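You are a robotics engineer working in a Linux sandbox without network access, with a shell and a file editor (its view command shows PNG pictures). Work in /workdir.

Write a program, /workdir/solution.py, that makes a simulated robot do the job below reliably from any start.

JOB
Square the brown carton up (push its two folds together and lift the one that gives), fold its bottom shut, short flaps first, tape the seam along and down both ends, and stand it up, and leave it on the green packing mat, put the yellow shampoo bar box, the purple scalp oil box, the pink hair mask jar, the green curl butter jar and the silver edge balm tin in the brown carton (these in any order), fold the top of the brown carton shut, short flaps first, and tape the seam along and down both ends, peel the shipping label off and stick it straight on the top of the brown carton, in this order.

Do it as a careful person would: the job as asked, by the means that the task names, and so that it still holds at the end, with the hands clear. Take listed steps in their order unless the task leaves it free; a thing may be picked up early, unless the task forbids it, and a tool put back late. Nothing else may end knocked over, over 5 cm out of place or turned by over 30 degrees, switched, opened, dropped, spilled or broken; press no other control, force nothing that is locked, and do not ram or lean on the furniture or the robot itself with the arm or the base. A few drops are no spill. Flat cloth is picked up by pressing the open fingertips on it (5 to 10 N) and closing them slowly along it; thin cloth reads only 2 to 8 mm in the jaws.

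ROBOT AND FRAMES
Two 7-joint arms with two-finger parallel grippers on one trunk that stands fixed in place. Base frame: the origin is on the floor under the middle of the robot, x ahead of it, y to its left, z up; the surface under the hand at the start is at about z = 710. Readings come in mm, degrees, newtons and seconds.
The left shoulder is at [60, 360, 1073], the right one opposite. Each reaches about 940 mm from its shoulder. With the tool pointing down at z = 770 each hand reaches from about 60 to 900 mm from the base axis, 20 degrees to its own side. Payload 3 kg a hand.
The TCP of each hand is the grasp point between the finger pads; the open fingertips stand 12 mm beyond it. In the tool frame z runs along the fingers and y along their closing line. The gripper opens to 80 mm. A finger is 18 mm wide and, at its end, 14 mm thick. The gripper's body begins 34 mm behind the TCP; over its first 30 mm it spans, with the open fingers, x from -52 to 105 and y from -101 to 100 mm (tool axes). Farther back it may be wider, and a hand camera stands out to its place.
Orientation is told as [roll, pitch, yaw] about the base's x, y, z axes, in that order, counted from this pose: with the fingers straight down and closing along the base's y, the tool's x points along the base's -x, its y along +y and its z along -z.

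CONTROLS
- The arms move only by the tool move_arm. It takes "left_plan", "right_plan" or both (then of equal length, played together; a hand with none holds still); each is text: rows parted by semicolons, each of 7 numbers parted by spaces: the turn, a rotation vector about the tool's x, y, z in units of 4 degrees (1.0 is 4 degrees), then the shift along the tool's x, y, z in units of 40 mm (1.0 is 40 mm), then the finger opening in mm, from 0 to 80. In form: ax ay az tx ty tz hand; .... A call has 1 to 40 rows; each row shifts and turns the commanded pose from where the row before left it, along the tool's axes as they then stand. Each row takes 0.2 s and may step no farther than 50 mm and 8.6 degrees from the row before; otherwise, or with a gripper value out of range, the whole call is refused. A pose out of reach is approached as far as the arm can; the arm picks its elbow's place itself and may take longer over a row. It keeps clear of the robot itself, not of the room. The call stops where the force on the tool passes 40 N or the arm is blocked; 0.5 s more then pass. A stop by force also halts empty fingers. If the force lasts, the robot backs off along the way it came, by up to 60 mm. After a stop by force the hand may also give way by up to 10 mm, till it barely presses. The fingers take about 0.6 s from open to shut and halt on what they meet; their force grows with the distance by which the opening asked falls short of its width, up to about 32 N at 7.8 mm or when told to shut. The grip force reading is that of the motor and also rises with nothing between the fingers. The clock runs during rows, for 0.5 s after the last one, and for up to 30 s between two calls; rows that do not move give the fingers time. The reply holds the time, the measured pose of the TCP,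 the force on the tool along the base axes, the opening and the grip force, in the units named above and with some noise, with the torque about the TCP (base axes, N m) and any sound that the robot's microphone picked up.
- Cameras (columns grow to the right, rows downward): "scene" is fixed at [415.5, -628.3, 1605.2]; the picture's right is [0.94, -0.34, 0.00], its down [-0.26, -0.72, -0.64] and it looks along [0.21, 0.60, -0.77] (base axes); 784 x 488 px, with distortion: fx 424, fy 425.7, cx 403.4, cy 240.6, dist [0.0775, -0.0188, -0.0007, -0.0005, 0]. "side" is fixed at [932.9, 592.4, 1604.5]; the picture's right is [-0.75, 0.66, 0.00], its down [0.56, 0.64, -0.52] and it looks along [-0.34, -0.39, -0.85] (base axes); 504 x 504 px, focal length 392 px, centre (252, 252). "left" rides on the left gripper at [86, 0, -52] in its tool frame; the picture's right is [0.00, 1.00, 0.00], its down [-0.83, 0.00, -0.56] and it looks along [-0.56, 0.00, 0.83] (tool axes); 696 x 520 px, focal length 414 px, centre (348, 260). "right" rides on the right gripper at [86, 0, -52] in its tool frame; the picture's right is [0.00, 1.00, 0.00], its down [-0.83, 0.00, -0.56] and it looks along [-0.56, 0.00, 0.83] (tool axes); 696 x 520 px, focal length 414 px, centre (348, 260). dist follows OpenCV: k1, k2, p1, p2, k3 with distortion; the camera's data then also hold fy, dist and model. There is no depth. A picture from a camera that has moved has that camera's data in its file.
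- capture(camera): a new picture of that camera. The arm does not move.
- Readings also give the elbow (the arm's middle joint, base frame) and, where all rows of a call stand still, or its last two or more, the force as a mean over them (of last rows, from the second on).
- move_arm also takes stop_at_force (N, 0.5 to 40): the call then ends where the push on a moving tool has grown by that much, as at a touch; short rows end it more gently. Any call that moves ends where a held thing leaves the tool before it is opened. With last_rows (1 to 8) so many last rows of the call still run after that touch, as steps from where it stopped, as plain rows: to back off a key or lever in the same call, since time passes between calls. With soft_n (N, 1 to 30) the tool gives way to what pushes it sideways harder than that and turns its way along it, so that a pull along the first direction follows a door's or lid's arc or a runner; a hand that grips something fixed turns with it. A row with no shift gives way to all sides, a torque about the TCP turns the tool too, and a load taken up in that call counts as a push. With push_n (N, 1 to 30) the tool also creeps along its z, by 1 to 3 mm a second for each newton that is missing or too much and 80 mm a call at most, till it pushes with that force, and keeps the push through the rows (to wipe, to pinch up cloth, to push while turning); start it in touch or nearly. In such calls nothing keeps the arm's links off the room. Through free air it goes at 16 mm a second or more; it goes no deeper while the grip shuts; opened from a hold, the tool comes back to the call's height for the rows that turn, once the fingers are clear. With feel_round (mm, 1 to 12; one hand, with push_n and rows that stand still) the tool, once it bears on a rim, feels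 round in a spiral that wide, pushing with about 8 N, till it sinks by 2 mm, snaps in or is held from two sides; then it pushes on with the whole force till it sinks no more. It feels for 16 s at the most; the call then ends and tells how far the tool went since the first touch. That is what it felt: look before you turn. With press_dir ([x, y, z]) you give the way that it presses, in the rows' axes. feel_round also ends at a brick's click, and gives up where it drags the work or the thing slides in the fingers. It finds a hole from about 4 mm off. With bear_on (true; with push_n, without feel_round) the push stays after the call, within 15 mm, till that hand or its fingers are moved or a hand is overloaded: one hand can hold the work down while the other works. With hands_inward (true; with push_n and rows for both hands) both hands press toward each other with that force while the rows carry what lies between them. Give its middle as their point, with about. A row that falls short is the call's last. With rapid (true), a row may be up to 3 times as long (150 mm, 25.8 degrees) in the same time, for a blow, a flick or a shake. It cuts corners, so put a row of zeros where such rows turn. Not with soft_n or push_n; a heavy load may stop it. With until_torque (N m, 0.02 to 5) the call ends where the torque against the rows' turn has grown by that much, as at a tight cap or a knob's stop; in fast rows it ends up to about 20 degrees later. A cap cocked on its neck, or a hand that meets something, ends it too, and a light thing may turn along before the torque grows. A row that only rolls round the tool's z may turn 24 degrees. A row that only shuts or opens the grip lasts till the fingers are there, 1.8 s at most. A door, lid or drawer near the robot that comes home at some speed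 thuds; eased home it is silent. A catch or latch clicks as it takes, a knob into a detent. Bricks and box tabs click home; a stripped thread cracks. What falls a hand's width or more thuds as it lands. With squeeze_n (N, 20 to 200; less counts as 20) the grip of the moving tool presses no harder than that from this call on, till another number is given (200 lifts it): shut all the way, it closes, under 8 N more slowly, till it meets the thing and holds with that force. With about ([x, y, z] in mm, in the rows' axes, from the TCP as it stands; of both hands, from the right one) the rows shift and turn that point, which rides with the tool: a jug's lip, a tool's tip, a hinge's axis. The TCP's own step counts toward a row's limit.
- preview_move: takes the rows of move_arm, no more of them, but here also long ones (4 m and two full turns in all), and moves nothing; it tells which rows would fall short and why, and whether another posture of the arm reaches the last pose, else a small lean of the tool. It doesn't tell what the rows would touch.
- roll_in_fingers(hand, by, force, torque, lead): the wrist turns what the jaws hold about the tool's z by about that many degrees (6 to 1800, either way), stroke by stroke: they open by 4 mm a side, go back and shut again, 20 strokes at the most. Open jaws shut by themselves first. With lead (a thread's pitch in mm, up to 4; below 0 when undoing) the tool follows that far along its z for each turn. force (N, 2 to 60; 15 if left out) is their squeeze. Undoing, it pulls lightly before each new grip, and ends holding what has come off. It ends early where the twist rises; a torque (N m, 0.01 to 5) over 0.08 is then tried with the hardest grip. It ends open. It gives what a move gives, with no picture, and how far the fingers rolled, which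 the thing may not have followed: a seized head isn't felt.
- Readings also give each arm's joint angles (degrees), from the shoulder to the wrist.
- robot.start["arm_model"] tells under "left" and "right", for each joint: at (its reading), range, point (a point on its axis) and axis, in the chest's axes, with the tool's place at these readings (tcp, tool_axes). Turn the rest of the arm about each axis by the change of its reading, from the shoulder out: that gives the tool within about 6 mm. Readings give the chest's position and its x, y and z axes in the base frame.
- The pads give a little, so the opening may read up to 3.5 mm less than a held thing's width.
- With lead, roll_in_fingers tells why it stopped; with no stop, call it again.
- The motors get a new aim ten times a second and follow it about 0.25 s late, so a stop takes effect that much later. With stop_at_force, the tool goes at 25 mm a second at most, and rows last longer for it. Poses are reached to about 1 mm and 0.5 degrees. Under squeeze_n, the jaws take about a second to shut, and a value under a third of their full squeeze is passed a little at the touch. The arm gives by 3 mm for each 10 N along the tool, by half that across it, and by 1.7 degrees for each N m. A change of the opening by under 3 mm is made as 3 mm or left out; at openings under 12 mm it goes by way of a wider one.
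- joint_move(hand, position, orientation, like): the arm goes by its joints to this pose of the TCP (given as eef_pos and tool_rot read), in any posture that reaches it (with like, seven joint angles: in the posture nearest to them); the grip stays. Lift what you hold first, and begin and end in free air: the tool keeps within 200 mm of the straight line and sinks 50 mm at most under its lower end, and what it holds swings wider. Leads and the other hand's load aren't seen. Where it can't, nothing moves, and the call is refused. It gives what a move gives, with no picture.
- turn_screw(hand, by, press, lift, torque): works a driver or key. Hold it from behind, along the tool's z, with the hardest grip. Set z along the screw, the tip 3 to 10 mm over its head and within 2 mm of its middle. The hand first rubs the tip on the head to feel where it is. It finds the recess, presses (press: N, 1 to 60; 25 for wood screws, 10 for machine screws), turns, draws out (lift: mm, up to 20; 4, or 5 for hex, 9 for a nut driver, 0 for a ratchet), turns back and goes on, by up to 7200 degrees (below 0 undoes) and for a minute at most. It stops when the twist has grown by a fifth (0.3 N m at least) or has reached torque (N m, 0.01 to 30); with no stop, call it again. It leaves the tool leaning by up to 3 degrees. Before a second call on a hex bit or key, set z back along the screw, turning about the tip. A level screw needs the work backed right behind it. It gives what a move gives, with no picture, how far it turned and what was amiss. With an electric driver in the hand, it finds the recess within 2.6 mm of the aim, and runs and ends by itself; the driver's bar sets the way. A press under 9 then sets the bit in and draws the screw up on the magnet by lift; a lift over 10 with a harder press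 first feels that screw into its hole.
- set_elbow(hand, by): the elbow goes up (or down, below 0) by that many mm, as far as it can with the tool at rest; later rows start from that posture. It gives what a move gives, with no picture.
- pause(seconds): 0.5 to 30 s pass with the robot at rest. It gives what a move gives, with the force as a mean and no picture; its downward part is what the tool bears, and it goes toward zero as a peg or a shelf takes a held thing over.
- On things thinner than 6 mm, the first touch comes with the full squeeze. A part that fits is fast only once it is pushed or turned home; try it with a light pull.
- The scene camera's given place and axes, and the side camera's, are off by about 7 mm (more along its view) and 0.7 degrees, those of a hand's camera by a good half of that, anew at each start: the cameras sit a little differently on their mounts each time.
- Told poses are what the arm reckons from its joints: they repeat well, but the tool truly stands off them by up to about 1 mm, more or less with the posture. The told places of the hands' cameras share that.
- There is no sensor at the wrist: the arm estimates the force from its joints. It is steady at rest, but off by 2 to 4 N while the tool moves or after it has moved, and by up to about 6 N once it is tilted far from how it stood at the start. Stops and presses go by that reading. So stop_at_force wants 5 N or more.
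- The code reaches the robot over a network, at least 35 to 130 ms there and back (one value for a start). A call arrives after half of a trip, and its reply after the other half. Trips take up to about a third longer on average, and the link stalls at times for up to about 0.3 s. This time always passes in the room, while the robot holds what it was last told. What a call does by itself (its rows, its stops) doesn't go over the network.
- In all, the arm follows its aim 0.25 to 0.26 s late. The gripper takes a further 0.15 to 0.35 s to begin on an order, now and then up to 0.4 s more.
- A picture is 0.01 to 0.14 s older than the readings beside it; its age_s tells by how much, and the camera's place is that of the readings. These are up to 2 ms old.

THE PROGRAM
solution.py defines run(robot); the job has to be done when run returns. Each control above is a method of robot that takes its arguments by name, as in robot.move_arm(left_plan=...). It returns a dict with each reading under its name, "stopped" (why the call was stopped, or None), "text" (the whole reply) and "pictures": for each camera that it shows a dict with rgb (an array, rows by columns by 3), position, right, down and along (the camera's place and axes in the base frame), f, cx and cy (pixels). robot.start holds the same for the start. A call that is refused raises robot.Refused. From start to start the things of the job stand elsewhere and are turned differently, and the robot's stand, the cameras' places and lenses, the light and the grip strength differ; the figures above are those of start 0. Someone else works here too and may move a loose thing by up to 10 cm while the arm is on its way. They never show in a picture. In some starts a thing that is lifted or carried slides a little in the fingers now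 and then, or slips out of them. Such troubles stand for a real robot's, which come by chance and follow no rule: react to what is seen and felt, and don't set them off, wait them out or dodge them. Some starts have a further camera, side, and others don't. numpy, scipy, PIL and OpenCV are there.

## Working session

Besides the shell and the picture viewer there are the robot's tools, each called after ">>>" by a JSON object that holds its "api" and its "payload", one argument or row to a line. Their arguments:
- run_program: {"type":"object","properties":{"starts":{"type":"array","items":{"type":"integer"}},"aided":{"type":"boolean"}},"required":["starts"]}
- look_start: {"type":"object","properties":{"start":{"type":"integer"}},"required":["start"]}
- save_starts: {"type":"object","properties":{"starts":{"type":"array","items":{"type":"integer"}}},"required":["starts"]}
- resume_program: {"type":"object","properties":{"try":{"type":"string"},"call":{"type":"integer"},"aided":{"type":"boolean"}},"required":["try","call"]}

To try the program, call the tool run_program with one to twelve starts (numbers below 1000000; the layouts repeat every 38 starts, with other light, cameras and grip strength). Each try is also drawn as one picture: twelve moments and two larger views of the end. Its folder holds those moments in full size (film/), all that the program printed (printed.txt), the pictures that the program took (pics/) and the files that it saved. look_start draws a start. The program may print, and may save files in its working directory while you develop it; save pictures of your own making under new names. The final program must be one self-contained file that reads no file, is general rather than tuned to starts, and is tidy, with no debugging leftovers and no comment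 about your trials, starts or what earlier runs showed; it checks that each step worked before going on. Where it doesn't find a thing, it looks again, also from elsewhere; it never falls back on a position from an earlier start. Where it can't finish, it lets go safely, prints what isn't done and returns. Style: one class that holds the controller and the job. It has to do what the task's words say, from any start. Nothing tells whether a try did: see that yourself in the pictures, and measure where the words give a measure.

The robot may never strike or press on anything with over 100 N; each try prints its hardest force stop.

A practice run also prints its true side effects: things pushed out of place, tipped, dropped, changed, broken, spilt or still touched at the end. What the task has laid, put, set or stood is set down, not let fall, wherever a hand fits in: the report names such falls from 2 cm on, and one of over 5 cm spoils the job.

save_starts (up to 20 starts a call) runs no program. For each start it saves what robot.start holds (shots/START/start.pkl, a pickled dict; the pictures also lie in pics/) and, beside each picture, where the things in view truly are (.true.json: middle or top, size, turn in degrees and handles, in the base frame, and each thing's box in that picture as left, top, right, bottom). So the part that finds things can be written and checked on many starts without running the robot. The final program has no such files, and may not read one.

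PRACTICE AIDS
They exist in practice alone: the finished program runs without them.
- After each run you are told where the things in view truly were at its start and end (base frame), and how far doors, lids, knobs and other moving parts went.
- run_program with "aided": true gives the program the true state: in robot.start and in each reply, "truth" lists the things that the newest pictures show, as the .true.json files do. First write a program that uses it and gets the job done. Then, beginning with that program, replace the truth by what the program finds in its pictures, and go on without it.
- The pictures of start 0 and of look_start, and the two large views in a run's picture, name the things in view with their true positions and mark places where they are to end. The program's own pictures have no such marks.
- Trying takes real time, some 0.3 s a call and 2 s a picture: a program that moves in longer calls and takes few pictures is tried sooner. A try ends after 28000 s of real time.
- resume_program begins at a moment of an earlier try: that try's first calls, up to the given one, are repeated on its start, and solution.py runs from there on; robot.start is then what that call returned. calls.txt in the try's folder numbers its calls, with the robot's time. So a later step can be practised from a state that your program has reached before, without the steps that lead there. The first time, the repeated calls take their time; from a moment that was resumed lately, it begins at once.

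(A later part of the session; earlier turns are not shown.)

>>> {"api": "run_program", "payload": {
  "starts": [200,201,202,203,204,205,206,207,208,209,210,211]
}}

```text
start 200: the program ran to its end; ended at 816 s after 423 calls; force stops 0; side effects: none; picture: runs/094_start200/film.png
truly, at the start (base frame, mm): brown carton middle [598.0, 20.0, 714.0], turned -108.0 degrees; green packing mat top [610.0, 5.0, 712.0], turned -90.0 degrees; yellow shampoo bar box middle [642.0, 393.0, 725.0], turned 82.0 degrees; brown carton inside top [555.0, 34.0, 790.0], turned -108.0 degrees; purple scalp oil box middle [686.0, 288.0, 727.0], turned -22.0 degrees; pink hair mask jar middle [575.0, 299.0, 731.0], turned 145.0 degrees; green curl butter jar middle [411.0, 170.0, 731.0], turned 136.0 degrees; silver edge balm tin middle [395.0, 77.0, 724.0], turned 117.0 degrees; shipping label middle [662.0, -464.0, 785.0], turned -92.0 degrees; brown carton back top flap middle [635.0, -150.0, 723.0], turned to 0.0 degrees (shut 90.0, open 0.0); brown carton right top flap middle [622.0, -178.0, 716.0], turned to -0.0 degrees (shut 90.0, open 0.0); brown carton back wall middle [551.0, -122.0, 723.0], turned to 178.0 degrees (shut 90.0, open 0.0); brown carton right wall middle [541.0, -151.0, 716.0], turned to 2.0 degrees (shut 90.0, open 0.0); brown carton front top flap middle [682.0, -8.0, 714.0], turned to 0.0 degrees (shut 90.0, open 0.0); brown carton back bottom flap middle [466.0, -95.0, 723.0], turned to 0.0 degrees (shut 90.0, open 0.0); red tape gun middle [729.0, -300.0, 739.0], turned -7.0 degrees
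truly, at the end (base frame, mm): brown carton middle [613.0, -133.0, 764.0], turned -180.0 degrees; green packing mat top [610.0, 5.0, 712.0], turned -90.0 degrees; yellow shampoo bar box middle [543.0, -53.0, 734.0], turned 90.0 degrees; brown carton inside top [613.0, -56.0, 720.0], turned -180.0 degrees; purple scalp oil box middle [618.0, -49.0, 774.0], turned 88.0 degrees; pink hair mask jar middle [614.0, -48.0, 736.0], turned -124.0 degrees; green curl butter jar middle [548.0, -50.0, 770.0], turned -134.0 degrees; silver edge balm tin middle [671.0, -48.0, 733.0], turned -107.0 degrees; shipping label middle [599.0, -85.0, 817.0], turned -90.0 degrees; brown carton front top flap middle [613.0, -95.0, 815.0], turned to 90.3 degrees (shut 90.0, open 0.0); brown carton back top flap middle [606.0, -18.0, 815.0], turned to 90.2 degrees (shut 90.0, open 0.0); brown carton back wall middle [606.0, 20.0, 764.0], turned to 92.6 degrees (shut 90.0, open 0.0); brown carton right top flap middle [541.0, -55.0, 811.0], turned to 89.9 degrees (shut 90.0, open 0.0); brown carton left top flap middle [678.0, -58.0, 811.0], turned to 89.9 degrees (shut 90.0, open 0.0); red tape gun middle [729.0, -310.0, 739.0], turned -7.0 degrees; label feeder middle [688.0, -465.0, 747.0], turned -92.0 degrees
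truly, parts that move: brown carton back top flap turns from 90 (shut) to 0 (open) degrees: 0 at the start, -34.2 to 90.3 on the way, 90.2 at the end; brown carton right top flap turns from 90 (shut) to 0 (open) degrees: -0 at the start, -144 to 104.6 on the way, 89.9 at the end; brown carton back wall turns from 90 (shut) to 0 (open) degrees: 178 at the start, 45 to 178 on the way, 92.6 at the end; brown carton right wall turns from 90 (shut) to 0 (open) degrees: 2 at the start, 2 to 135 on the way, 87.4 at the end; brown carton front top flap turns from 90 (shut) to 0 (open) degrees: 0 at the start, -34.1 to 90.7 on the way, 90.3 at the end; brown carton back bottom flap turns from 90 (shut) to 0 (open) degrees: 0 at the start, -1.2 to 90.4 on the way, 90 at the end; brown carton right bottom flap turns from 90 (shut) to 0 (open) degrees: -0 at the start, -0 to 155.6 on the way, 89.7 at the end; brown carton left bottom flap turns from 90 (shut) to 0 (open) degrees: 0 at the start, 0 to 153.6 on the way, 89.7 at the end
The carton is packed, taped and labelled.

start 201: the program ran to its end; ended at 864 s after 454 calls; force stops 0; side effects: none; picture: runs/094_start201/film.png
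truly, at the start (base frame, mm): brown carton middle [722.0, 176.0, 714.0], turned -116.0 degrees; green packing mat top [710.0, 155.0, 712.0], turned -90.0 degrees; yellow shampoo bar box middle [658.0, 536.0, 725.0], turned 37.0 degrees; brown carton inside top [682.0, 196.0, 790.0], turned -116.0 degrees; purple scalp oil box middle [824.0, 467.0, 727.0], turned -113.0 degrees; pink hair mask jar middle [517.0, 130.0, 731.0], turned -83.0 degrees; green curl butter jar middle [460.0, 267.0, 731.0], turned -23.0 degrees; silver edge balm tin middle [713.0, 447.0, 724.0], turned 171.0 degrees; shipping label middle [640.0, -317.0, 785.0], turned -88.0 degrees; brown carton right bottom flap middle [566.0, 52.0, 716.0], turned to -0.0 degrees (shut 90.0, open 0.0); brown carton back bottom flap middle [576.0, 81.0, 723.0], turned to 0.0 degrees (shut 90.0, open 0.0); brown carton back wall middle [655.0, 41.0, 723.0], turned to 178.0 degrees (shut 90.0, open 0.0); brown carton left bottom flap middle [659.0, 241.0, 720.0], turned to 0.0 degrees (shut 90.0, open 0.0); brown carton back top flap middle [735.0, 2.0, 723.0], turned to 0.0 degrees (shut 90.0, open 0.0); brown carton front bottom flap middle [642.0, 215.0, 714.0], turned to 0.0 degrees (shut 90.0, open 0.0); red tape gun middle [777.0, -163.0, 739.0], turned -4.0 degrees
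truly, at the end (base frame, mm): brown carton middle [688.0, 3.0, 764.0], turned 179.0 degrees; green packing mat top [710.0, 155.0, 712.0], turned -90.0 degrees; yellow shampoo bar box middle [621.0, 88.0, 734.0], turned 90.0 degrees; brown carton inside top [690.0, 79.0, 720.0], turned 179.0 degrees; purple scalp oil box middle [698.0, 90.0, 774.0], turned 90.0 degrees; pink hair mask jar middle [692.0, 88.0, 736.0], turned -143.0 degrees; green curl butter jar middle [628.0, 87.0, 770.0], turned 66.0 degrees; silver edge balm tin middle [751.0, 86.0, 733.0], turned -100.0 degrees; shipping label middle [690.0, 47.0, 817.0], turned -90.0 degrees; brown carton front top flap middle [689.0, 41.0, 815.0], turned to 90.2 degrees (shut 90.0, open 0.0); brown carton back top flap middle [688.0, 118.0, 815.0], turned to 90.1 degrees (shut 90.0, open 0.0); brown carton back wall middle [688.0, 156.0, 764.0], turned to 91.2 degrees (shut 90.0, open 0.0); brown carton right top flap middle [620.0, 81.0, 811.0], turned to 89.9 degrees (shut 90.0, open 0.0); label feeder middle [666.0, -316.0, 747.0], turned -88.0 degrees; red tape gun middle [778.0, -173.0, 739.0], turned -5.0 degrees; brown carton left top flap middle [757.0, 77.0, 811.0], turned to 89.9 degrees (shut 90.0, open 0.0)
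truly, parts that move: brown carton right bottom flap turns from 90 (shut) to 0 (open) degrees: -0 at the start, -0 to 153.6 on the way, 89.8 at the end; brown carton back bottom flap turns from 90 (shut) to 0 (open) degrees: 0 at the start, -1.7 to 90.4 on the way, 90 at the end; brown carton back wall turns from 90 (shut) to 0 (open) degrees: 178 at the start, 45 to 178 on the way, 91.2 at the end; brown carton left bottom flap turns from 90 (shut) to 0 (open) degrees: 0 at the start, 0 to 149.4 on the way, 89.7 at the end; brown carton back top flap turns from 90 (shut) to 0 (open) degrees: 0 at the start, -34.5 to 90.3 on the way, 90.1 at the end; brown carton front bottom flap turns from 90 (shut) to 0 (open) degrees: 0 at the start, -1.3 to 90.4 on the way, 90 at the end; brown carton right wall turns from 90 (shut) to 0 (open) degrees: 2 at the start, 2 to 135 on the way, 88.8 at the end; brown carton right top flap turns from 90 (shut) to 0 (open) degrees: -0 at the start, -143.3 to 104.3 on the way, 89.9 at the end
The carton is packed, taped and labelled.

start 202: the program ran to its end; ended at 879 s after 469 calls; force stops 0; side effects: none; picture: runs/094_start202/film.png
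truly, at the start (base frame, mm): brown carton middle [556.0, 10.0, 714.0], turned -149.0 degrees; green packing mat top [610.0, 5.0, 712.0], turned -90.0 degrees; yellow shampoo bar box middle [598.0, 275.0, 725.0], turned 0.0 degrees; brown carton inside top [533.0, 48.0, 790.0], turned -149.0 degrees; purple scalp oil box middle [824.0, 301.0, 727.0], turned -111.0 degrees; pink hair mask jar middle [724.0, 407.0, 731.0], turned 0.0 degrees; green curl butter jar middle [489.0, 456.0, 731.0], turned 120.0 degrees; silver edge balm tin middle [341.0, 174.0, 724.0], turned -152.0 degrees; shipping label middle [594.0, -446.0, 785.0], turned -98.0 degrees; red tape gun middle [581.0, -289.0, 739.0], turned -4.0 degrees; brown carton left top flap middle [625.0, -47.0, 720.0], turned to 0.0 degrees (shut 90.0, open 0.0); brown carton left bottom flap middle [538.0, 98.0, 720.0], turned to 0.0 degrees (shut 90.0, open 0.0); brown carton front top flap middle [601.0, -66.0, 714.0], turned to 0.0 degrees (shut 90.0, open 0.0); brown carton front bottom flap middle [510.0, 86.0, 714.0], turned to 0.0 degrees (shut 90.0, open 0.0); brown carton back top flap middle [473.0, -143.0, 723.0], turned to 0.0 degrees (shut 90.0, open 0.0); carton leaflet middle [890.0, -56.0, 843.0], turned -95.0 degrees
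truly, at the end (base frame, mm): brown carton middle [615.0, -134.0, 764.0], turned 180.0 degrees; green packing mat top [610.0, 5.0, 712.0], turned -90.0 degrees; yellow shampoo bar box middle [546.0, -51.0, 734.0], turned 91.0 degrees; brown carton inside top [616.0, -58.0, 720.0], turned 180.0 degrees; purple scalp oil box middle [618.0, -49.0, 774.0], turned -90.0 degrees; pink hair mask jar middle [617.0, -49.0, 736.0], turned 88.0 degrees; green curl butter jar middle [551.0, -51.0, 770.0], turned -150.0 degrees; silver edge balm tin middle [675.0, -49.0, 733.0], turned -64.0 degrees; shipping label middle [615.0, -86.0, 817.0], turned -90.0 degrees; brown carton front top flap middle [616.0, -96.0, 815.0], turned to 90.3 degrees (shut 90.0, open 0.0); brown carton back top flap middle [609.0, -19.0, 815.0], turned to 90.1 degrees (shut 90.0, open 0.0); red tape gun middle [593.0, -288.0, 739.0], turned -3.0 degrees; brown carton back wall middle [610.0, 19.0, 764.0], turned to 92.5 degrees (shut 90.0, open 0.0); brown carton right top flap middle [544.0, -56.0, 811.0], turned to 89.9 degrees (shut 90.0, open 0.0); label feeder middle [620.0, -450.0, 747.0], turned -98.0 degrees; brown carton left top flap middle [681.0, -59.0, 811.0], turned to 89.9 degrees (shut 90.0, open 0.0)
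truly, parts that move: brown carton left top flap turns from 90 (shut) to 0 (open) degrees: 0 at the start, -140.6 to 130.1 on the way, 89.9 at the end; brown carton left bottom flap turns from 90 (shut) to 0 (open) degrees: 0 at the start, 0 to 157.1 on the way, 89.7 at the end; brown carton front top flap turns from 90 (shut) to 0 (open) degrees: 0 at the start, -35.1 to 90.6 on the way, 90.3 at the end; brown carton front bottom flap turns from 90 (shut) to 0 (open) degrees: 0 at the start, -1.4 to 90.4 on the way, 90 at the end; brown carton back top flap turns from 90 (shut) to 0 (open) degrees: 0 at the start, -34.1 to 90.3 on the way, 90.1 at the end; brown carton right top flap turns from 90 (shut) to 0 (open) degrees: -0 at the start, -140.9 to 104.7 on the way, 89.9 at the end; brown carton back bottom flap turns from 90 (shut) to 0 (open) degrees: 0 at the start, -2.1 to 90.3 on the way, 90 at the end; brown carton left wall turns from 90 (shut) to 0 (open) degrees: 2 at the start, 2 to 135 on the way, 87.5 at the end
The carton is packed, taped and labelled.

start 203: the program ran to its end; ended at 852 s after 429 calls; force stops 0; side effects: none; picture: runs/094_start203/film.png
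truly, at the start (base frame, mm): brown carton middle [595.0, 131.0, 714.0], turned -77.0 degrees; green packing mat top [610.0, 105.0, 712.0], turned -90.0 degrees; yellow shampoo bar box middle [468.0, 505.0, 725.0], turned 125.0 degrees; brown carton inside top [552.0, 121.0, 790.0], turned -77.0 degrees; purple scalp oil box middle [585.0, 528.0, 727.0], turned 18.0 degrees; pink hair mask jar middle [539.0, 407.0, 731.0], turned -39.0 degrees; green curl butter jar middle [417.0, 211.0, 731.0], turned -25.0 degrees; silver edge balm tin middle [713.0, 360.0, 724.0], turned 4.0 degrees; shipping label middle [590.0, -348.0, 785.0], turned -78.0 degrees; brown carton back bottom flap middle [543.0, -35.0, 723.0], turned to 0.0 degrees (shut 90.0, open 0.0); brown carton right bottom flap middle [554.0, -64.0, 716.0], turned to -0.0 degrees (shut 90.0, open 0.0); brown carton back wall middle [629.0, -15.0, 723.0], turned to 178.0 degrees (shut 90.0, open 0.0); brown carton front bottom flap middle [508.0, 111.0, 714.0], turned to 0.0 degrees (shut 90.0, open 0.0); brown carton left bottom flap middle [505.0, 141.0, 720.0], turned to 0.0 degrees (shut 90.0, open 0.0); brown carton right wall middle [636.0, -44.0, 716.0], turned to 2.0 degrees (shut 90.0, open 0.0); brown carton left wall middle [588.0, 160.0, 720.0], turned to 2.0 degrees (shut 90.0, open 0.0)
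truly, at the end (base frame, mm): brown carton middle [616.0, -49.0, 764.0], turned -180.0 degrees; green packing mat top [610.0, 105.0, 712.0], turned -90.0 degrees; yellow shampoo bar box middle [545.0, 34.0, 734.0], turned -89.0 degrees; brown carton inside top [615.0, 27.0, 720.0], turned -180.0 degrees; purple scalp oil box middle [620.0, 36.0, 774.0], turned 89.0 degrees; pink hair mask jar middle [617.0, 37.0, 736.0], turned 52.0 degrees; green curl butter jar middle [550.0, 35.0, 770.0], turned 66.0 degrees; silver edge balm tin middle [674.0, 35.0, 733.0], turned 95.0 degrees; shipping label middle [617.0, -2.0, 817.0], turned -89.0 degrees; brown carton front top flap middle [616.0, -11.0, 815.0], turned to 90.3 degrees (shut 90.0, open 0.0); brown carton back top flap middle [609.0, 66.0, 815.0], turned to 90.1 degrees (shut 90.0, open 0.0); red tape gun middle [628.0, -199.0, 739.0], turned 1.0 degrees; brown carton back wall middle [608.0, 104.0, 764.0], turned to 92.6 degrees (shut 90.0, open 0.0); label feeder middle [615.0, -342.0, 747.0], turned -78.0 degrees; brown carton right top flap middle [543.0, 28.0, 811.0], turned to 90.0 degrees (shut 90.0, open 0.0); brown carton left top flap middle [681.0, 26.0, 811.0], turned to 90.0 degrees (shut 90.0, open 0.0)
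truly, parts that move: brown carton back bottom flap turns from 90 (shut) to 0 (open) degrees: 0 at the start, -1.8 to 90.3 on the way, 90 at the end; brown carton right bottom flap turns from 90 (shut) to 0 (open) degrees: -0 at the start, -0 to 151.6 on the way, 89.7 at the end; brown carton back wall turns from 90 (shut) to 0 (open) degrees: 178 at the start, 45 to 178 on the way, 92.6 at the end; brown carton front bottom flap turns from 90 (shut) to 0 (open) degrees: 0 at the start, -1.3 to 90.3 on the way, 90 at the end; brown carton left bottom flap turns from 90 (shut) to 0 (open) degrees: 0 at the start, 0 to 154.4 on the way, 89.7 at the end; brown carton right wall turns from 90 (shut) to 0 (open) degrees: 2 at the start, 2 to 135 on the way, 87.4 at the end; brown carton left wall turns from 90 (shut) to 0 (open) degrees: 2 at the start, 2 to 135 on the way, 87.4 at the end; brown carton left top flap turns from 90 (shut) to 0 (open) degrees: 0 at the start, -141 to 133.4 on the way, 90 at the end
The carton is packed, taped and labelled.

start 204: the program ran to its end; ended at 867 s after 445 calls; force stops 0; side effects: none; picture: runs/094_start204/film.png
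truly, at the start (base frame, mm): brown carton middle [653.0, -1.0, 714.0], turned 162.0 degrees; green packing mat top [660.0, 55.0, 712.0], turned -90.0 degrees; yellow shampoo bar box middle [514.0, 292.0, 725.0], turned 10.0 degrees; brown carton inside top [667.0, 42.0, 790.0], turned 162.0 degrees; purple scalp oil box middle [394.0, 355.0, 727.0], turned -26.0 degrees; pink hair mask jar middle [495.0, 472.0, 731.0], turned 7.0 degrees; green curl butter jar middle [900.0, 438.0, 731.0], turned -107.0 degrees; silver edge balm tin middle [877.0, 230.0, 724.0], turned -105.0 degrees; shipping label middle [658.0, -405.0, 785.0], turned -74.0 degrees; red tape gun middle [678.0, -240.0, 739.0], turned 0.0 degrees; brown carton left top flap middle [656.0, -91.0, 720.0], turned to 0.0 degrees (shut 90.0, open 0.0); brown carton front top flap middle [626.0, -85.0, 714.0], turned to 0.0 degrees (shut 90.0, open 0.0); brown carton left wall middle [682.0, -10.0, 720.0], turned to 2.0 degrees (shut 90.0, open 0.0); brown carton back bottom flap middle [538.0, 130.0, 723.0], turned to 0.0 degrees (shut 90.0, open 0.0); brown carton back top flap middle [484.0, -40.0, 723.0], turned to 0.0 degrees (shut 90.0, open 0.0); brown carton left bottom flap middle [708.0, 71.0, 720.0], turned to 0.0 degrees (shut 90.0, open 0.0)
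truly, at the end (base frame, mm): brown carton middle [644.0, -102.0, 764.0], turned 178.0 degrees; green packing mat top [660.0, 55.0, 712.0], turned -90.0 degrees; yellow shampoo bar box middle [577.0, -15.0, 734.0], turned 86.0 degrees; brown carton inside top [646.0, -26.0, 720.0], turned 178.0 degrees; purple scalp oil box middle [649.0, -17.0, 774.0], turned 88.0 degrees; pink hair mask jar middle [648.0, -20.0, 736.0], turned 97.0 degrees; green curl butter jar middle [583.0, -8.0, 770.0], turned 132.0 degrees; silver edge balm tin middle [707.0, -18.0, 733.0], turned 177.0 degrees; shipping label middle [646.0, -55.0, 817.0], turned -92.0 degrees; brown carton front top flap middle [645.0, -64.0, 815.0], turned to 90.2 degrees (shut 90.0, open 0.0); brown carton back top flap middle [641.0, 13.0, 815.0], turned to 90.2 degrees (shut 90.0, open 0.0); red tape gun middle [681.0, -249.0, 739.0], turned 0.0 degrees; brown carton back wall middle [642.0, 51.0, 764.0], turned to 92.6 degrees (shut 90.0, open 0.0); brown carton right top flap middle [574.0, -22.0, 811.0], turned to 89.9 degrees (shut 90.0, open 0.0); label feeder middle [683.0, -398.0, 747.0], turned -74.0 degrees; brown carton left top flap middle [712.0, -29.0, 811.0], turned to 89.9 degrees (shut 90.0, open 0.0)
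truly, parts that move: brown carton left top flap turns from 90 (shut) to 0 (open) degrees: 0 at the start, -140.8 to 129.3 on the way, 89.9 at the end; brown carton front top flap turns from 90 (shut) to 0 (open) degrees: 0 at the start, -34.7 to 90.6 on the way, 90.2 at the end; brown carton left wall turns from 90 (shut) to 0 (open) degrees: 2 at the start, 2 to 135 on the way, 87.4 at the end; brown carton back bottom flap turns from 90 (shut) to 0 (open) degrees: 0 at the start, -2 to 90.3 on the way, 90 at the end; brown carton back top flap turns from 90 (shut) to 0 (open) degrees: 0 at the start, -34.2 to 90.3 on the way, 90.2 at the end; brown carton left bottom flap turns from 90 (shut) to 0 (open) degrees: 0 at the start, 0 to 153.3 on the way, 89.7 at the end; brown carton right bottom flap turns from 90 (shut) to 0 (open) degrees: -0 at the start, -0 to 150.4 on the way, 89.7 at the end; brown carton back wall turns from 90 (shut) to 0 (open) degrees: 178 at the start, 45 to 178 on the way, 92.6 at the end
The carton is packed, taped and labelled.

start 205: the program ran to its end; ended at 847 s after 445 calls; force stops 0; side effects: none; picture: runs/094_start205/film.png
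truly, at the start (base frame, mm): brown carton middle [613.0, 102.0, 714.0], turned -161.0 degrees; green packing mat top [610.0, 55.0, 712.0], turned -90.0 degrees; yellow shampoo bar box middle [435.0, 295.0, 725.0], turned -24.0 degrees; brown carton inside top [598.0, 144.0, 790.0], turned -161.0 degrees; purple scalp oil box middle [713.0, 412.0, 727.0], turned -118.0 degrees; pink hair mask jar middle [390.0, 390.0, 731.0], turned -35.0 degrees; green curl butter jar middle [439.0, 506.0, 731.0], turned -8.0 degrees; silver edge balm tin middle [592.0, 364.0, 724.0], turned 92.0 degrees; shipping label middle [634.0, -396.0, 785.0], turned -90.0 degrees; brown carton back top flap middle [501.0, -31.0, 723.0], turned to 0.0 degrees (shut 90.0, open 0.0); brown carton front top flap middle [642.0, 19.0, 714.0], turned to 0.0 degrees (shut 90.0, open 0.0); brown carton left top flap middle [669.0, 32.0, 720.0], turned to 0.0 degrees (shut 90.0, open 0.0); brown carton back wall middle [471.0, 52.0, 723.0], turned to 178.0 degrees (shut 90.0, open 0.0); brown carton left wall middle [641.0, 112.0, 720.0], turned to 2.0 degrees (shut 90.0, open 0.0); brown carton back bottom flap middle [442.0, 136.0, 723.0], turned to 0.0 degrees (shut 90.0, open 0.0); brown carton right bottom flap middle [415.0, 122.0, 716.0], turned to -0.0 degrees (shut 90.0, open 0.0)
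truly, at the end (base frame, mm): brown carton middle [612.0, -102.0, 764.0], turned -179.0 degrees; green packing mat top [610.0, 55.0, 712.0], turned -90.0 degrees; yellow shampoo bar box middle [542.0, -20.0, 734.0], turned 91.0 degrees; brown carton inside top [610.0, -25.0, 720.0], turned -179.0 degrees; purple scalp oil box middle [619.0, -18.0, 774.0], turned -89.0 degrees; pink hair mask jar middle [613.0, -17.0, 736.0], turned 56.0 degrees; green curl butter jar middle [548.0, -21.0, 770.0], turned 83.0 degrees; shipping label middle [610.0, -57.0, 817.0], turned -90.0 degrees; brown carton back top flap middle [605.0, 14.0, 815.0], turned to 90.1 degrees (shut 90.0, open 0.0); brown carton front top flap middle [611.0, -64.0, 815.0], turned to 90.3 degrees (shut 90.0, open 0.0); red tape gun middle [648.0, -266.0, 739.0], turned 2.0 degrees; brown carton back wall middle [604.0, 52.0, 764.0], turned to 91.9 degrees (shut 90.0, open 0.0); brown carton right top flap middle [539.0, -25.0, 811.0], turned to 89.9 degrees (shut 90.0, open 0.0); label feeder middle [660.0, -396.0, 747.0], turned -90.0 degrees; brown carton left top flap middle [677.0, -25.0, 811.0], turned to 89.9 degrees (shut 90.0, open 0.0); brown carton right wall middle [501.0, -27.0, 764.0], turned to 88.1 degrees (shut 90.0, open 0.0)
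truly, parts that move: brown carton back top flap turns from 90 (shut) to 0 (open) degrees: 0 at the start, -33.6 to 90.3 on the way, 90.1 at the end; brown carton front top flap turns from 90 (shut) to 0 (open) degrees: 0 at the start, -34.1 to 90.8 on the way, 90.3 at the end; brown carton left top flap turns from 90 (shut) to 0 (open) degrees: 0 at the start, -139.8 to 128.9 on the way, 89.9 at the end; brown carton back wall turns from 90 (shut) to 0 (open) degrees: 178 at the start, 45 to 178 on the way, 91.9 at the end; brown carton left wall turns from 90 (shut) to 0 (open) degrees: 2 at the start, 2 to 135 on the way, 88.1 at the end; brown carton back bottom flap turns from 90 (shut) to 0 (open) degrees: 0 at the start, -2.2 to 90.4 on the way, 90 at the end; brown carton right bottom flap turns from 90 (shut) to 0 (open) degrees: -0 at the start, -0 to 155.3 on the way, 89.8 at the end; brown carton front bottom flap turns from 90 (shut) to 0 (open) degrees: 0 at the start, -1.3 to 90.4 on the way, 90 at the end
The carton is packed, taped and labelled.

start 206: the program ran to its end; ended at 862 s after 443 calls; force stops 0; side effects: none; picture: runs/094_start206/film.png
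truly, at the start (base frame, mm): brown carton middle [637.0, 128.0, 714.0], turned -90.0 degrees; green packing mat top [660.0, 55.0, 712.0], turned -90.0 degrees; yellow shampoo bar box middle [705.0, 293.0, 726.0], turned 107.0 degrees; brown carton inside top [592.0, 128.0, 790.0], turned -90.0 degrees; purple scalp oil box middle [861.0, 334.0, 727.0], turned 157.0 degrees; pink hair mask jar middle [435.0, 63.0, 731.0], turned -147.0 degrees; green curl butter jar middle [612.0, 356.0, 731.0], turned -120.0 degrees; silver edge balm tin middle [424.0, 183.0, 724.0], turned 42.0 degrees; shipping label middle [526.0, -409.0, 785.0], turned -63.0 degrees; red tape gun middle [679.0, -240.0, 739.0], turned 0.0 degrees; brown carton right wall middle [636.0, -52.0, 716.0], turned to 2.0 degrees (shut 90.0, open 0.0); brown carton right top flap middle [721.0, -52.0, 716.0], turned to -0.0 degrees (shut 90.0, open 0.0); brown carton left bottom flap middle [552.0, 159.0, 720.0], turned to 0.0 degrees (shut 90.0, open 0.0); brown carton back wall middle [636.0, -22.0, 723.0], turned to 178.0 degrees (shut 90.0, open 0.0); brown carton back top flap middle [725.0, -22.0, 723.0], turned to 0.0 degrees (shut 90.0, open 0.0); brown carton back bottom flap middle [547.0, -21.0, 723.0], turned to 0.0 degrees (shut 90.0, open 0.0)
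truly, at the end (base frame, mm): brown carton middle [631.0, -103.0, 764.0], turned -180.0 degrees; green packing mat top [660.0, 55.0, 712.0], turned -90.0 degrees; yellow shampoo bar box middle [559.0, -18.0, 734.0], turned -90.0 degrees; brown carton inside top [631.0, -26.0, 720.0], turned -180.0 degrees; purple scalp oil box middle [636.0, -16.0, 774.0], turned 89.0 degrees; pink hair mask jar middle [631.0, -16.0, 736.0], turned -58.0 degrees; green curl butter jar middle [566.0, -17.0, 770.0], turned -29.0 degrees; silver edge balm tin middle [689.0, -17.0, 733.0], turned 118.0 degrees; shipping label middle [629.0, -56.0, 817.0], turned -89.0 degrees; brown carton front top flap middle [631.0, -65.0, 815.0], turned to 90.3 degrees (shut 90.0, open 0.0); brown carton back top flap middle [624.0, 12.0, 815.0], turned to 90.1 degrees (shut 90.0, open 0.0); brown carton back wall middle [624.0, 51.0, 764.0], turned to 92.6 degrees (shut 90.0, open 0.0); red tape gun middle [683.0, -236.0, 739.0], turned 0.0 degrees; label feeder middle [549.0, -398.0, 747.0], turned -63.0 degrees; brown carton right top flap middle [559.0, -25.0, 811.0], turned to 89.9 degrees (shut 90.0, open 0.0); brown carton left top flap middle [696.0, -27.0, 811.0], turned to 89.9 degrees (shut 90.0, open 0.0)
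truly, parts that move: brown carton right wall turns from 90 (shut) to 0 (open) degrees: 2 at the start, 2 to 135 on the way, 87.4 at the end; brown carton right top flap turns from 90 (shut) to 0 (open) degrees: -0 at the start, -144.1 to 104.6 on the way, 89.9 at the end; brown carton left bottom flap turns from 90 (shut) to 0 (open) degrees: 0 at the start, 0 to 153.6 on the way, 89.7 at the end; brown carton back wall turns from 90 (shut) to 0 (open) degrees: 178 at the start, 45 to 178 on the way, 92.6 at the end; brown carton back top flap turns from 90 (shut) to 0 (open) degrees: 0 at the start, -34.5 to 90.3 on the way, 90.1 at the end; brown carton back bottom flap turns from 90 (shut) to 0 (open) degrees: 0 at the start, -1.9 to 90.4 on the way, 90 at the end; brown carton front bottom flap turns from 90 (shut) to 0 (open) degrees: 0 at the start, -1.2 to 90.3 on the way, 90 at the end; brown carton left wall turns from 90 (shut) to 0 (open) degrees: 2 at the start, 2 to 135 on the way, 87.4 at the end
The carton is packed, taped and labelled.

start 207: the program ran to its end; ended at 873 s after 445 calls; force stops 0; side effects: none; picture: runs/094_start207/film.png
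truly, at the start (base frame, mm): green packing mat top [610.0, 5.0, 712.0], turned -90.0 degrees; yellow shampoo bar box middle [841.0, 340.0, 725.0], turned -122.0 degrees; brown carton inside top [580.0, 6.0, 790.0], turned -149.0 degrees; purple scalp oil box middle [710.0, 398.0, 727.0], turned -52.0 degrees; pink hair mask jar middle [496.0, 442.0, 731.0], turned -103.0 degrees; green curl butter jar middle [463.0, 328.0, 731.0], turned 9.0 degrees; silver edge balm tin middle [609.0, 305.0, 724.0], turned -101.0 degrees; shipping label middle [501.0, -436.0, 785.0], turned -104.0 degrees; brown carton back wall middle [474.0, -110.0, 723.0], turned to 178.0 degrees (shut 90.0, open 0.0); brown carton right wall middle [448.0, -125.0, 716.0], turned to 2.0 degrees (shut 90.0, open 0.0); brown carton back bottom flap middle [428.0, -33.0, 723.0], turned to 0.0 degrees (shut 90.0, open 0.0); brown carton back top flap middle [519.0, -186.0, 723.0], turned to 0.0 degrees (shut 90.0, open 0.0); brown carton right bottom flap middle [404.0, -52.0, 716.0], turned to -0.0 degrees (shut 90.0, open 0.0); brown carton right top flap middle [491.0, -198.0, 716.0], turned to -0.0 degrees (shut 90.0, open 0.0); brown carton left wall middle [628.0, -17.0, 720.0], turned to 2.0 degrees (shut 90.0, open 0.0); brown carton front bottom flap middle [557.0, 44.0, 714.0], turned to 0.0 degrees (shut 90.0, open 0.0)
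truly, at the end (base frame, mm): brown carton middle [619.0, -133.0, 764.0], turned 178.0 degrees; green packing mat top [610.0, 5.0, 712.0], turned -90.0 degrees; yellow shampoo bar box middle [551.0, -47.0, 734.0], turned 89.0 degrees; brown carton inside top [621.0, -57.0, 720.0], turned 178.0 degrees; purple scalp oil box middle [627.0, -46.0, 774.0], turned 87.0 degrees; pink hair mask jar middle [622.0, -46.0, 736.0], turned -14.0 degrees; green curl butter jar middle [554.0, -47.0, 770.0], turned 99.0 degrees; silver edge balm tin middle [681.0, -51.0, 733.0], turned -27.0 degrees; shipping label middle [620.0, -84.0, 817.0], turned -92.0 degrees; brown carton front top flap middle [620.0, -95.0, 815.0], turned to 90.2 degrees (shut 90.0, open 0.0); brown carton back top flap middle [616.0, -18.0, 815.0], turned to 90.1 degrees (shut 90.0, open 0.0); red tape gun middle [605.0, -302.0, 739.0], turned -9.0 degrees; brown carton back wall middle [617.0, 20.0, 764.0], turned to 92.5 degrees (shut 90.0, open 0.0); brown carton right top flap middle [549.0, -53.0, 811.0], turned to 89.9 degrees (shut 90.0, open 0.0); label feeder middle [527.0, -442.0, 747.0], turned -104.0 degrees; brown carton left top flap middle [686.0, -60.0, 811.0], turned to 89.9 degrees (shut 90.0, open 0.0)
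truly, parts that move: brown carton back wall turns from 90 (shut) to 0 (open) degrees: 178 at the start, 45 to 178 on the way, 92.5 at the end; brown carton right wall turns from 90 (shut) to 0 (open) degrees: 2 at the start, 2 to 135 on the way, 87.5 at the end; brown carton back bottom flap turns from 90 (shut) to 0 (open) degrees: 0 at the start, -2.5 to 90.3 on the way, 90 at the end; brown carton back top flap turns from 90 (shut) to 0 (open) degrees: 0 at the start, -34.2 to 90.3 on the way, 90.1 at the end; brown carton right bottom flap turns from 90 (shut) to 0 (open) degrees: -0 at the start, -0 to 154.8 on the way, 89.7 at the end; brown carton right top flap turns from 90 (shut) to 0 (open) degrees: -0 at the start, -140.3 to 105 on the way, 89.9 at the end; brown carton left wall turns from 90 (shut) to 0 (open) degrees: 2 at the start, 2 to 135 on the way, 87.5 at the end; brown carton front bottom flap turns from 90 (shut) to 0 (open) degrees: 0 at the start, -1.3 to 90.3 on the way, 90 at the end
The carton is packed, taped and labelled.

start 208: the program ran to its end; ended at 863 s after 445 calls; force stops 0; side effects: none; picture: runs/094_start208/film.png
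truly, at the start (base frame, mm): brown carton middle [674.0, 55.0, 714.0], turned 152.0 degrees; green packing mat top [660.0, 55.0, 712.0], turned -90.0 degrees; yellow shampoo bar box middle [584.0, 444.0, 725.0], turned -124.0 degrees; brown carton inside top [694.0, 95.0, 790.0], turned 152.0 degrees; purple scalp oil box middle [856.0, 411.0, 727.0], turned -179.0 degrees; pink hair mask jar middle [417.0, 226.0, 731.0], turned 50.0 degrees; green curl butter jar middle [657.0, 329.0, 731.0], turned -59.0 degrees; silver edge balm tin middle [750.0, 467.0, 724.0], turned 180.0 degrees; shipping label middle [735.0, -400.0, 785.0], turned -105.0 degrees; brown carton back bottom flap middle [582.0, 204.0, 723.0], turned to 0.0 degrees (shut 90.0, open 0.0); brown carton right bottom flap middle [554.0, 214.0, 716.0], turned to -0.0 degrees (shut 90.0, open 0.0); red tape gun middle [683.0, -225.0, 739.0], turned 1.0 degrees; brown carton left top flap middle [661.0, -34.0, 720.0], turned to 0.0 degrees (shut 90.0, open 0.0); brown carton back wall middle [541.0, 125.0, 723.0], turned to 178.0 degrees (shut 90.0, open 0.0); brown carton front top flap middle [632.0, -23.0, 714.0], turned to 0.0 degrees (shut 90.0, open 0.0); brown carton left wall middle [700.0, 41.0, 720.0], turned to 2.0 degrees (shut 90.0, open 0.0)
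truly, at the end (base frame, mm): brown carton middle [637.0, -95.0, 764.0], turned -178.0 degrees; green packing mat top [660.0, 55.0, 712.0], turned -90.0 degrees; yellow shampoo bar box middle [561.0, -12.0, 734.0], turned -87.0 degrees; brown carton inside top [635.0, -18.0, 720.0], turned -178.0 degrees; purple scalp oil box middle [640.0, -9.0, 774.0], turned 91.0 degrees; pink hair mask jar middle [632.0, -11.0, 736.0], turned 142.0 degrees; green curl butter jar middle [568.0, -13.0, 770.0], turned 32.0 degrees; silver edge balm tin middle [692.0, -11.0, 733.0], turned -89.0 degrees; shipping label middle [633.0, -49.0, 817.0], turned -88.0 degrees; brown carton front top flap middle [636.0, -57.0, 815.0], turned to 90.3 degrees (shut 90.0, open 0.0); brown carton back top flap middle [627.0, 20.0, 815.0], turned to 90.2 degrees (shut 90.0, open 0.0); brown carton back wall middle [626.0, 59.0, 764.0], turned to 92.6 degrees (shut 90.0, open 0.0); red tape gun middle [687.0, -218.0, 739.0], turned 1.0 degrees; brown carton right top flap middle [563.0, -19.0, 811.0], turned to 89.9 degrees (shut 90.0, open 0.0); brown carton left top flap middle [700.0, -18.0, 811.0], turned to 89.9 degrees (shut 90.0, open 0.0); brown carton right wall middle [525.0, -21.0, 764.0], turned to 87.4 degrees (shut 90.0, open 0.0)
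truly, parts that move: brown carton back bottom flap turns from 90 (shut) to 0 (open) degrees: 0 at the start, -1.6 to 90.4 on the way, 90 at the end; brown carton right bottom flap turns from 90 (shut) to 0 (open) degrees: -0 at the start, -0 to 151 on the way, 89.7 at the end; brown carton left top flap turns from 90 (shut) to 0 (open) degrees: 0 at the start, -132.2 to 130.7 on the way, 89.9 at the end; brown carton back wall turns from 90 (shut) to 0 (open) degrees: 178 at the start, 45 to 178 on the way, 92.6 at the end; brown carton front top flap turns from 90 (shut) to 0 (open) degrees: 0 at the start, -33.9 to 90.6 on the way, 90.3 at the end; brown carton left wall turns from 90 (shut) to 0 (open) degrees: 2 at the start, 2 to 135 on the way, 87.4 at the end; brown carton right wall turns from 90 (shut) to 0 (open) degrees: 2 at the start, 2 to 135 on the way, 87.4 at the end; brown carton back top flap turns from 90 (shut) to 0 (open) degrees: 0 at the start, -33.7 to 90.3 on the way, 90.2 at the end
The carton is packed, taped and labelled.

start 209: the program ran to its end; ended at 832 s after 435 calls; force stops 0; side effects: none; picture: runs/094_start209/film.png
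truly, at the start (base frame, mm): brown carton middle [507.0, -6.0, 715.0], turned 167.0 degrees; green packing mat top [610.0, 5.0, 712.0], turned -90.0 degrees; yellow shampoo bar box middle [378.0, 316.0, 725.0], turned -56.0 degrees; brown carton inside top [515.0, 38.0, 792.0], turned 167.0 degrees; purple scalp oil box middle [740.0, 249.0, 727.0], turned -177.0 degrees; pink hair mask jar middle [724.0, 320.0, 731.0], turned -160.0 degrees; green curl butter jar middle [542.0, 348.0, 731.0], turned 83.0 degrees; silver edge balm tin middle [830.0, 313.0, 724.0], turned -94.0 degrees; shipping label middle [625.0, -431.0, 785.0], turned -89.0 degrees; brown carton left top flap middle [516.0, -95.0, 723.0], turned to 0.0 degrees (shut 90.0, open 0.0); brown carton left wall middle [536.0, -13.0, 723.0], turned to 2.0 degrees (shut 90.0, open 0.0); red tape gun middle [629.0, -290.0, 739.0], turned 0.0 degrees; brown carton front top flap middle [486.0, -92.0, 715.0], turned to 0.1 degrees (shut 90.0, open 0.0); brown carton left bottom flap middle [556.0, 70.0, 723.0], turned to 0.0 degrees (shut 90.0, open 0.0); carton leaflet middle [902.0, -35.0, 843.0], turned -91.0 degrees; brown carton front bottom flap middle [527.0, 81.0, 716.0], turned to 0.3 degrees (shut 90.0, open 0.0)
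truly, at the end (base frame, mm): brown carton middle [616.0, -133.0, 764.0], turned -179.0 degrees; green packing mat top [610.0, 5.0, 712.0], turned -90.0 degrees; brown carton inside top [616.0, -56.0, 720.0], turned -179.0 degrees; purple scalp oil box middle [623.0, -48.0, 774.0], turned -90.0 degrees; pink hair mask jar middle [617.0, -48.0, 736.0], turned -9.0 degrees; green curl butter jar middle [551.0, -46.0, 770.0], turned 174.0 degrees; silver edge balm tin middle [675.0, -48.0, 733.0], turned 133.0 degrees; shipping label middle [615.0, -88.0, 817.0], turned -90.0 degrees; brown carton front top flap middle [616.0, -95.0, 815.0], turned to 90.3 degrees (shut 90.0, open 0.0); brown carton back top flap middle [609.0, -18.0, 815.0], turned to 90.2 degrees (shut 90.0, open 0.0); red tape gun middle [627.0, -298.0, 739.0], turned -2.0 degrees; brown carton back wall middle [608.0, 21.0, 764.0], turned to 92.6 degrees (shut 90.0, open 0.0); brown carton right top flap middle [544.0, -55.0, 811.0], turned to 89.9 degrees (shut 90.0, open 0.0); label feeder middle [651.0, -431.0, 747.0], turned -89.0 degrees; brown carton left top flap middle [681.0, -57.0, 811.0], turned to 90.0 degrees (shut 90.0, open 0.0); brown carton right wall middle [506.0, -57.0, 764.0], turned to 87.4 degrees (shut 90.0, open 0.0)
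truly, parts that move: brown carton left top flap turns from 90 (shut) to 0 (open) degrees: 0 at the start, -142.3 to 127.6 on the way, 90 at the end; brown carton left wall turns from 90 (shut) to 0 (open) degrees: 2 at the start, 2 to 135 on the way, 87.4 at the end; brown carton front top flap turns from 90 (shut) to 0 (open) degrees: 0.1 at the start, -34.4 to 90.7 on the way, 90.3 at the end; brown carton left bottom flap turns from 90 (shut) to 0 (open) degrees: 0 at the start, 0 to 152.5 on the way, 89.7 at the end; brown carton front bottom flap turns from 90 (shut) to 0 (open) degrees: 0.3 at the start, -1.1 to 90.3 on the way, 90 at the end; brown carton back bottom flap turns from 90 (shut) to 0 (open) degrees: 0 at the start, -2.1 to 90.4 on the way, 90 at the end; brown carton right bottom flap turns from 90 (shut) to 0 (open) degrees: -0 at the start, -0 to 150 on the way, 89.7 at the end; brown carton back wall turns from 90 (shut) to 0 (open) degrees: 178 at the start, 45 to 178 on the way, 92.6 at the end
The carton is packed, taped and labelled.

start 210: the program ran to its end; ended at 851 s after 448 calls; force stops 0; side effects: none; picture: runs/094_start210/film.png
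truly, at the start (base frame, mm): green packing mat top [710.0, 105.0, 712.0], turned -90.0 degrees; yellow shampoo bar box middle [678.0, 552.0, 725.0], turned -147.0 degrees; brown carton inside top [709.0, 135.0, 790.0], turned -180.0 degrees; purple scalp oil box middle [903.0, 491.0, 727.0], turned 148.0 degrees; pink hair mask jar middle [852.0, 365.0, 731.0], turned -124.0 degrees; green curl butter jar middle [663.0, 363.0, 731.0], turned -79.0 degrees; silver edge balm tin middle [582.0, 404.0, 724.0], turned 96.0 degrees; shipping label middle [561.0, -364.0, 785.0], turned -90.0 degrees; brown carton back top flap middle [560.0, 1.0, 723.0], turned to 0.0 degrees (shut 90.0, open 0.0); brown carton right top flap middle [530.0, 5.0, 716.0], turned to -0.0 degrees (shut 90.0, open 0.0); brown carton back wall middle [560.0, 90.0, 723.0], turned to 178.0 degrees (shut 90.0, open 0.0); brown carton right wall middle [529.0, 90.0, 716.0], turned to 2.0 degrees (shut 90.0, open 0.0); brown carton front top flap middle [710.0, 2.0, 714.0], turned to 0.0 degrees (shut 90.0, open 0.0); brown carton back bottom flap middle [559.0, 179.0, 723.0], turned to 0.0 degrees (shut 90.0, open 0.0); brown carton right bottom flap middle [529.0, 174.0, 716.0], turned to -0.0 degrees (shut 90.0, open 0.0); brown carton left top flap middle [740.0, 6.0, 720.0], turned to 0.0 degrees (shut 90.0, open 0.0)
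truly, at the end (base frame, mm): brown carton middle [688.0, -51.0, 764.0], turned 178.0 degrees; green packing mat top [710.0, 105.0, 712.0], turned -90.0 degrees; yellow shampoo bar box middle [622.0, 37.0, 734.0], turned -92.0 degrees; brown carton inside top [691.0, 26.0, 720.0], turned 178.0 degrees; purple scalp oil box middle [693.0, 31.0, 774.0], turned -92.0 degrees; pink hair mask jar middle [693.0, 32.0, 736.0], turned -126.0 degrees; green curl butter jar middle [626.0, 36.0, 770.0], turned 10.0 degrees; silver edge balm tin middle [750.0, 32.0, 733.0], turned -176.0 degrees; shipping label middle [689.0, -5.0, 817.0], turned -92.0 degrees; brown carton front top flap middle [689.0, -13.0, 815.0], turned to 90.2 degrees (shut 90.0, open 0.0); brown carton back top flap middle [686.0, 65.0, 815.0], turned to 90.1 degrees (shut 90.0, open 0.0); brown carton back wall middle [688.0, 103.0, 764.0], turned to 92.6 degrees (shut 90.0, open 0.0); red tape gun middle [743.0, -202.0, 739.0], turned 6.0 degrees; brown carton right top flap middle [619.0, 31.0, 811.0], turned to 89.9 degrees (shut 90.0, open 0.0); label feeder middle [587.0, -364.0, 747.0], turned -90.0 degrees; brown carton left top flap middle [756.0, 22.0, 811.0], turned to 89.9 degrees (shut 90.0, open 0.0)
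truly, parts that move: brown carton back top flap turns from 90 (shut) to 0 (open) degrees: 0 at the start, -34.4 to 90.3 on the way, 90.1 at the end; brown carton right top flap turns from 90 (shut) to 0 (open) degrees: -0 at the start, -143.3 to 104.8 on the way, 89.9 at the end; brown carton back wall turns from 90 (shut) to 0 (open) degrees: 178 at the start, 45 to 178 on the way, 92.6 at the end; brown carton right wall turns from 90 (shut) to 0 (open) degrees: 2 at the start, 2 to 135 on the way, 87.4 at the end; brown carton front top flap turns from 90 (shut) to 0 (open) degrees: 0 at the start, -33.9 to 90.4 on the way, 90.2 at the end; brown carton back bottom flap turns from 90 (shut) to 0 (open) degrees: 0 at the start, -2.5 to 90.4 on the way, 90 at the end; brown carton right bottom flap turns from 90 (shut) to 0 (open) degrees: -0 at the start, -0 to 150.4 on the way, 89.7 at the end; brown carton left top flap turns from 90 (shut) to 0 (open) degrees: 0 at the start, -140 to 131.7 on the way, 89.9 at the end
The carton is packed, taped and labelled.

start 211: the program ran to its end; ended at 961 s after 489 calls; force stops 1, the hardest at 40 N; side effects: none; picture: runs/094_start211/film.png
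truly, at the start (base frame, mm): green packing mat top [610.0, -45.0, 712.0], turned -90.0 degrees; yellow shampoo bar box middle [631.0, 222.0, 725.0], turned 26.0 degrees; brown carton inside top [567.0, -129.0, 790.0], turned 179.0 degrees; purple scalp oil box middle [730.0, 213.0, 727.0], turned 70.0 degrees; pink hair mask jar middle [492.0, 267.0, 731.0], turned 27.0 degrees; green curl butter jar middle [720.0, 329.0, 731.0], turned -12.0 degrees; silver edge balm tin middle [366.0, 50.0, 724.0], turned -100.0 degrees; shipping label middle [622.0, -507.0, 785.0], turned -92.0 degrees; brown carton front top flap middle [565.0, -263.0, 714.0], turned to 0.0 degrees (shut 90.0, open 0.0); brown carton left top flap middle [595.0, -259.0, 720.0], turned to 0.0 degrees (shut 90.0, open 0.0); brown carton back top flap middle [415.0, -261.0, 723.0], turned to 0.0 degrees (shut 90.0, open 0.0); brown carton right top flap middle [385.0, -257.0, 716.0], turned to -0.0 degrees (shut 90.0, open 0.0); brown carton left wall middle [596.0, -174.0, 720.0], turned to 2.0 degrees (shut 90.0, open 0.0); brown carton back wall middle [416.0, -172.0, 723.0], turned to 178.0 degrees (shut 90.0, open 0.0); red tape gun middle [668.0, -351.0, 739.0], turned 1.0 degrees; label feeder middle [648.0, -508.0, 747.0], turned -92.0 degrees
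truly, at the end (base frame, mm): brown carton middle [608.0, -142.0, 764.0], turned -179.0 degrees; green packing mat top [610.0, -45.0, 712.0], turned -90.0 degrees; yellow shampoo bar box middle [538.0, -57.0, 734.0], turned 91.0 degrees; brown carton inside top [607.0, -65.0, 720.0], turned -179.0 degrees; purple scalp oil box middle [611.0, -57.0, 774.0], turned 91.0 degrees; pink hair mask jar middle [609.0, -56.0, 736.0], turned 118.0 degrees; green curl butter jar middle [544.0, -56.0, 770.0], turned 78.0 degrees; silver edge balm tin middle [667.0, -57.0, 733.0], turned -9.0 degrees; shipping label middle [608.0, -100.0, 817.0], turned -89.0 degrees; brown carton back top flap middle [605.0, -27.0, 815.0], turned to 90.1 degrees (shut 90.0, open 0.0); brown carton front top flap middle [607.0, -104.0, 815.0], turned to 90.3 degrees (shut 90.0, open 0.0); brown carton back wall middle [604.0, 12.0, 764.0], turned to 90.9 degrees (shut 90.0, open 0.0); brown carton right top flap middle [537.0, -65.0, 811.0], turned to 90.0 degrees (shut 90.0, open 0.0); red tape gun middle [671.0, -366.0, 739.0], turned -1.0 degrees; brown carton left top flap middle [675.0, -65.0, 811.0], turned to 90.0 degrees (shut 90.0, open 0.0); label feeder middle [648.0, -508.0, 747.0], turned -92.0 degrees
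truly, parts that move: brown carton front top flap turns from 90 (shut) to 0 (open) degrees: 0 at the start, -34.2 to 91 on the way, 90.3 at the end; brown carton left top flap turns from 90 (shut) to 0 (open) degrees: 0 at the start, -139.7 to 130.3 on the way, 90 at the end; brown carton back top flap turns from 90 (shut) to 0 (open) degrees: 0 at the start, -33.8 to 90.3 on the way, 90.1 at the end; brown carton right top flap turns from 90 (shut) to 0 (open) degrees: -0 at the start, -141.2 to 104.7 on the way, 90 at the end; brown carton left wall turns from 90 (shut) to 0 (open) degrees: 2 at the start, 2 to 135 on the way, 89.1 at the end; brown carton back wall turns from 90 (shut) to 0 (open) degrees: 178 at the start, 45 to 178 on the way, 90.9 at the end; brown carton back bottom flap turns from 90 (shut) to 0 (open) degrees: 0 at the start, -1.9 to 90.5 on the way, 90 at the end; brown carton right bottom flap turns from 90 (shut) to 0 (open) degrees: -0 at the start, -0.2 to 157.5 on the way, 89.7 at the end
The carton is packed, taped and labelled.
```

```bash
cd /workdir; ls runs/094_start205 runs/094_start205/film; ls runs/094_start205/pics | grep png | tail -28 | tr '\n' ' '; python -c "
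from PIL import Image; print(Image.open('runs/094_start205/film.png').size)"; cat dev/mont.py
```

```text
runs/094_start205:
calls.txt
film
film.png
pics
printed.txt
solution.py

runs/094_start205/film:
00_0s.png
01_39s.png
02_70s.png
03_112s.png
04_145s.png
05_209s.png
06_258s.png
07_364s.png
08_452s.png
09_624s.png
10_730s.png
11_847s.png
307_left.png 312_right.png 321_left.png 322_right.png 325_left.png 331_right.png 339_left.png 340_right.png 349_left.png 350_right.png 360_left.png 361_right.png 370_left.png 371_right.png 383_left.png 384_right.png 386_right.png 389_right.png 449_left.png 450_right.png 452_right.png 457_right.png 461_right.png 464_right.png 466_right.png 491_left.png 492_right.png 494_right.png (1280, 1000)
import sys
from PIL import Image, ImageDraw
# usage: mont.py out cols scale rot files...
out,cols,scale,rot=sys.argv[1],int(sys.argv[2]),float(sys.argv[3]),int(sys.argv[4])
ims=[]
for f in sys.argv[5:]:
    im=Image.open(f).convert('RGB')
    if rot: im=im.rotate(rot,expand=True)
    im=im.resize((int(im.width*scale),int(im.height*scale)),Image.LANCZOS)
    ImageDraw.Draw(im).text((4,4),f.split('/')[-1],fill=(0,255,255))
    ims.append(im)
w=max(i.width for i in ims);h=max(i.height for i in ims)
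W=Image.new('RGB',(w*cols,h*((len(ims)+cols-1)//cols)))
for i,im in enumerate(ims): W.paste(im,((i%cols)*w,(i//cols)*h))
W.save(out)
```

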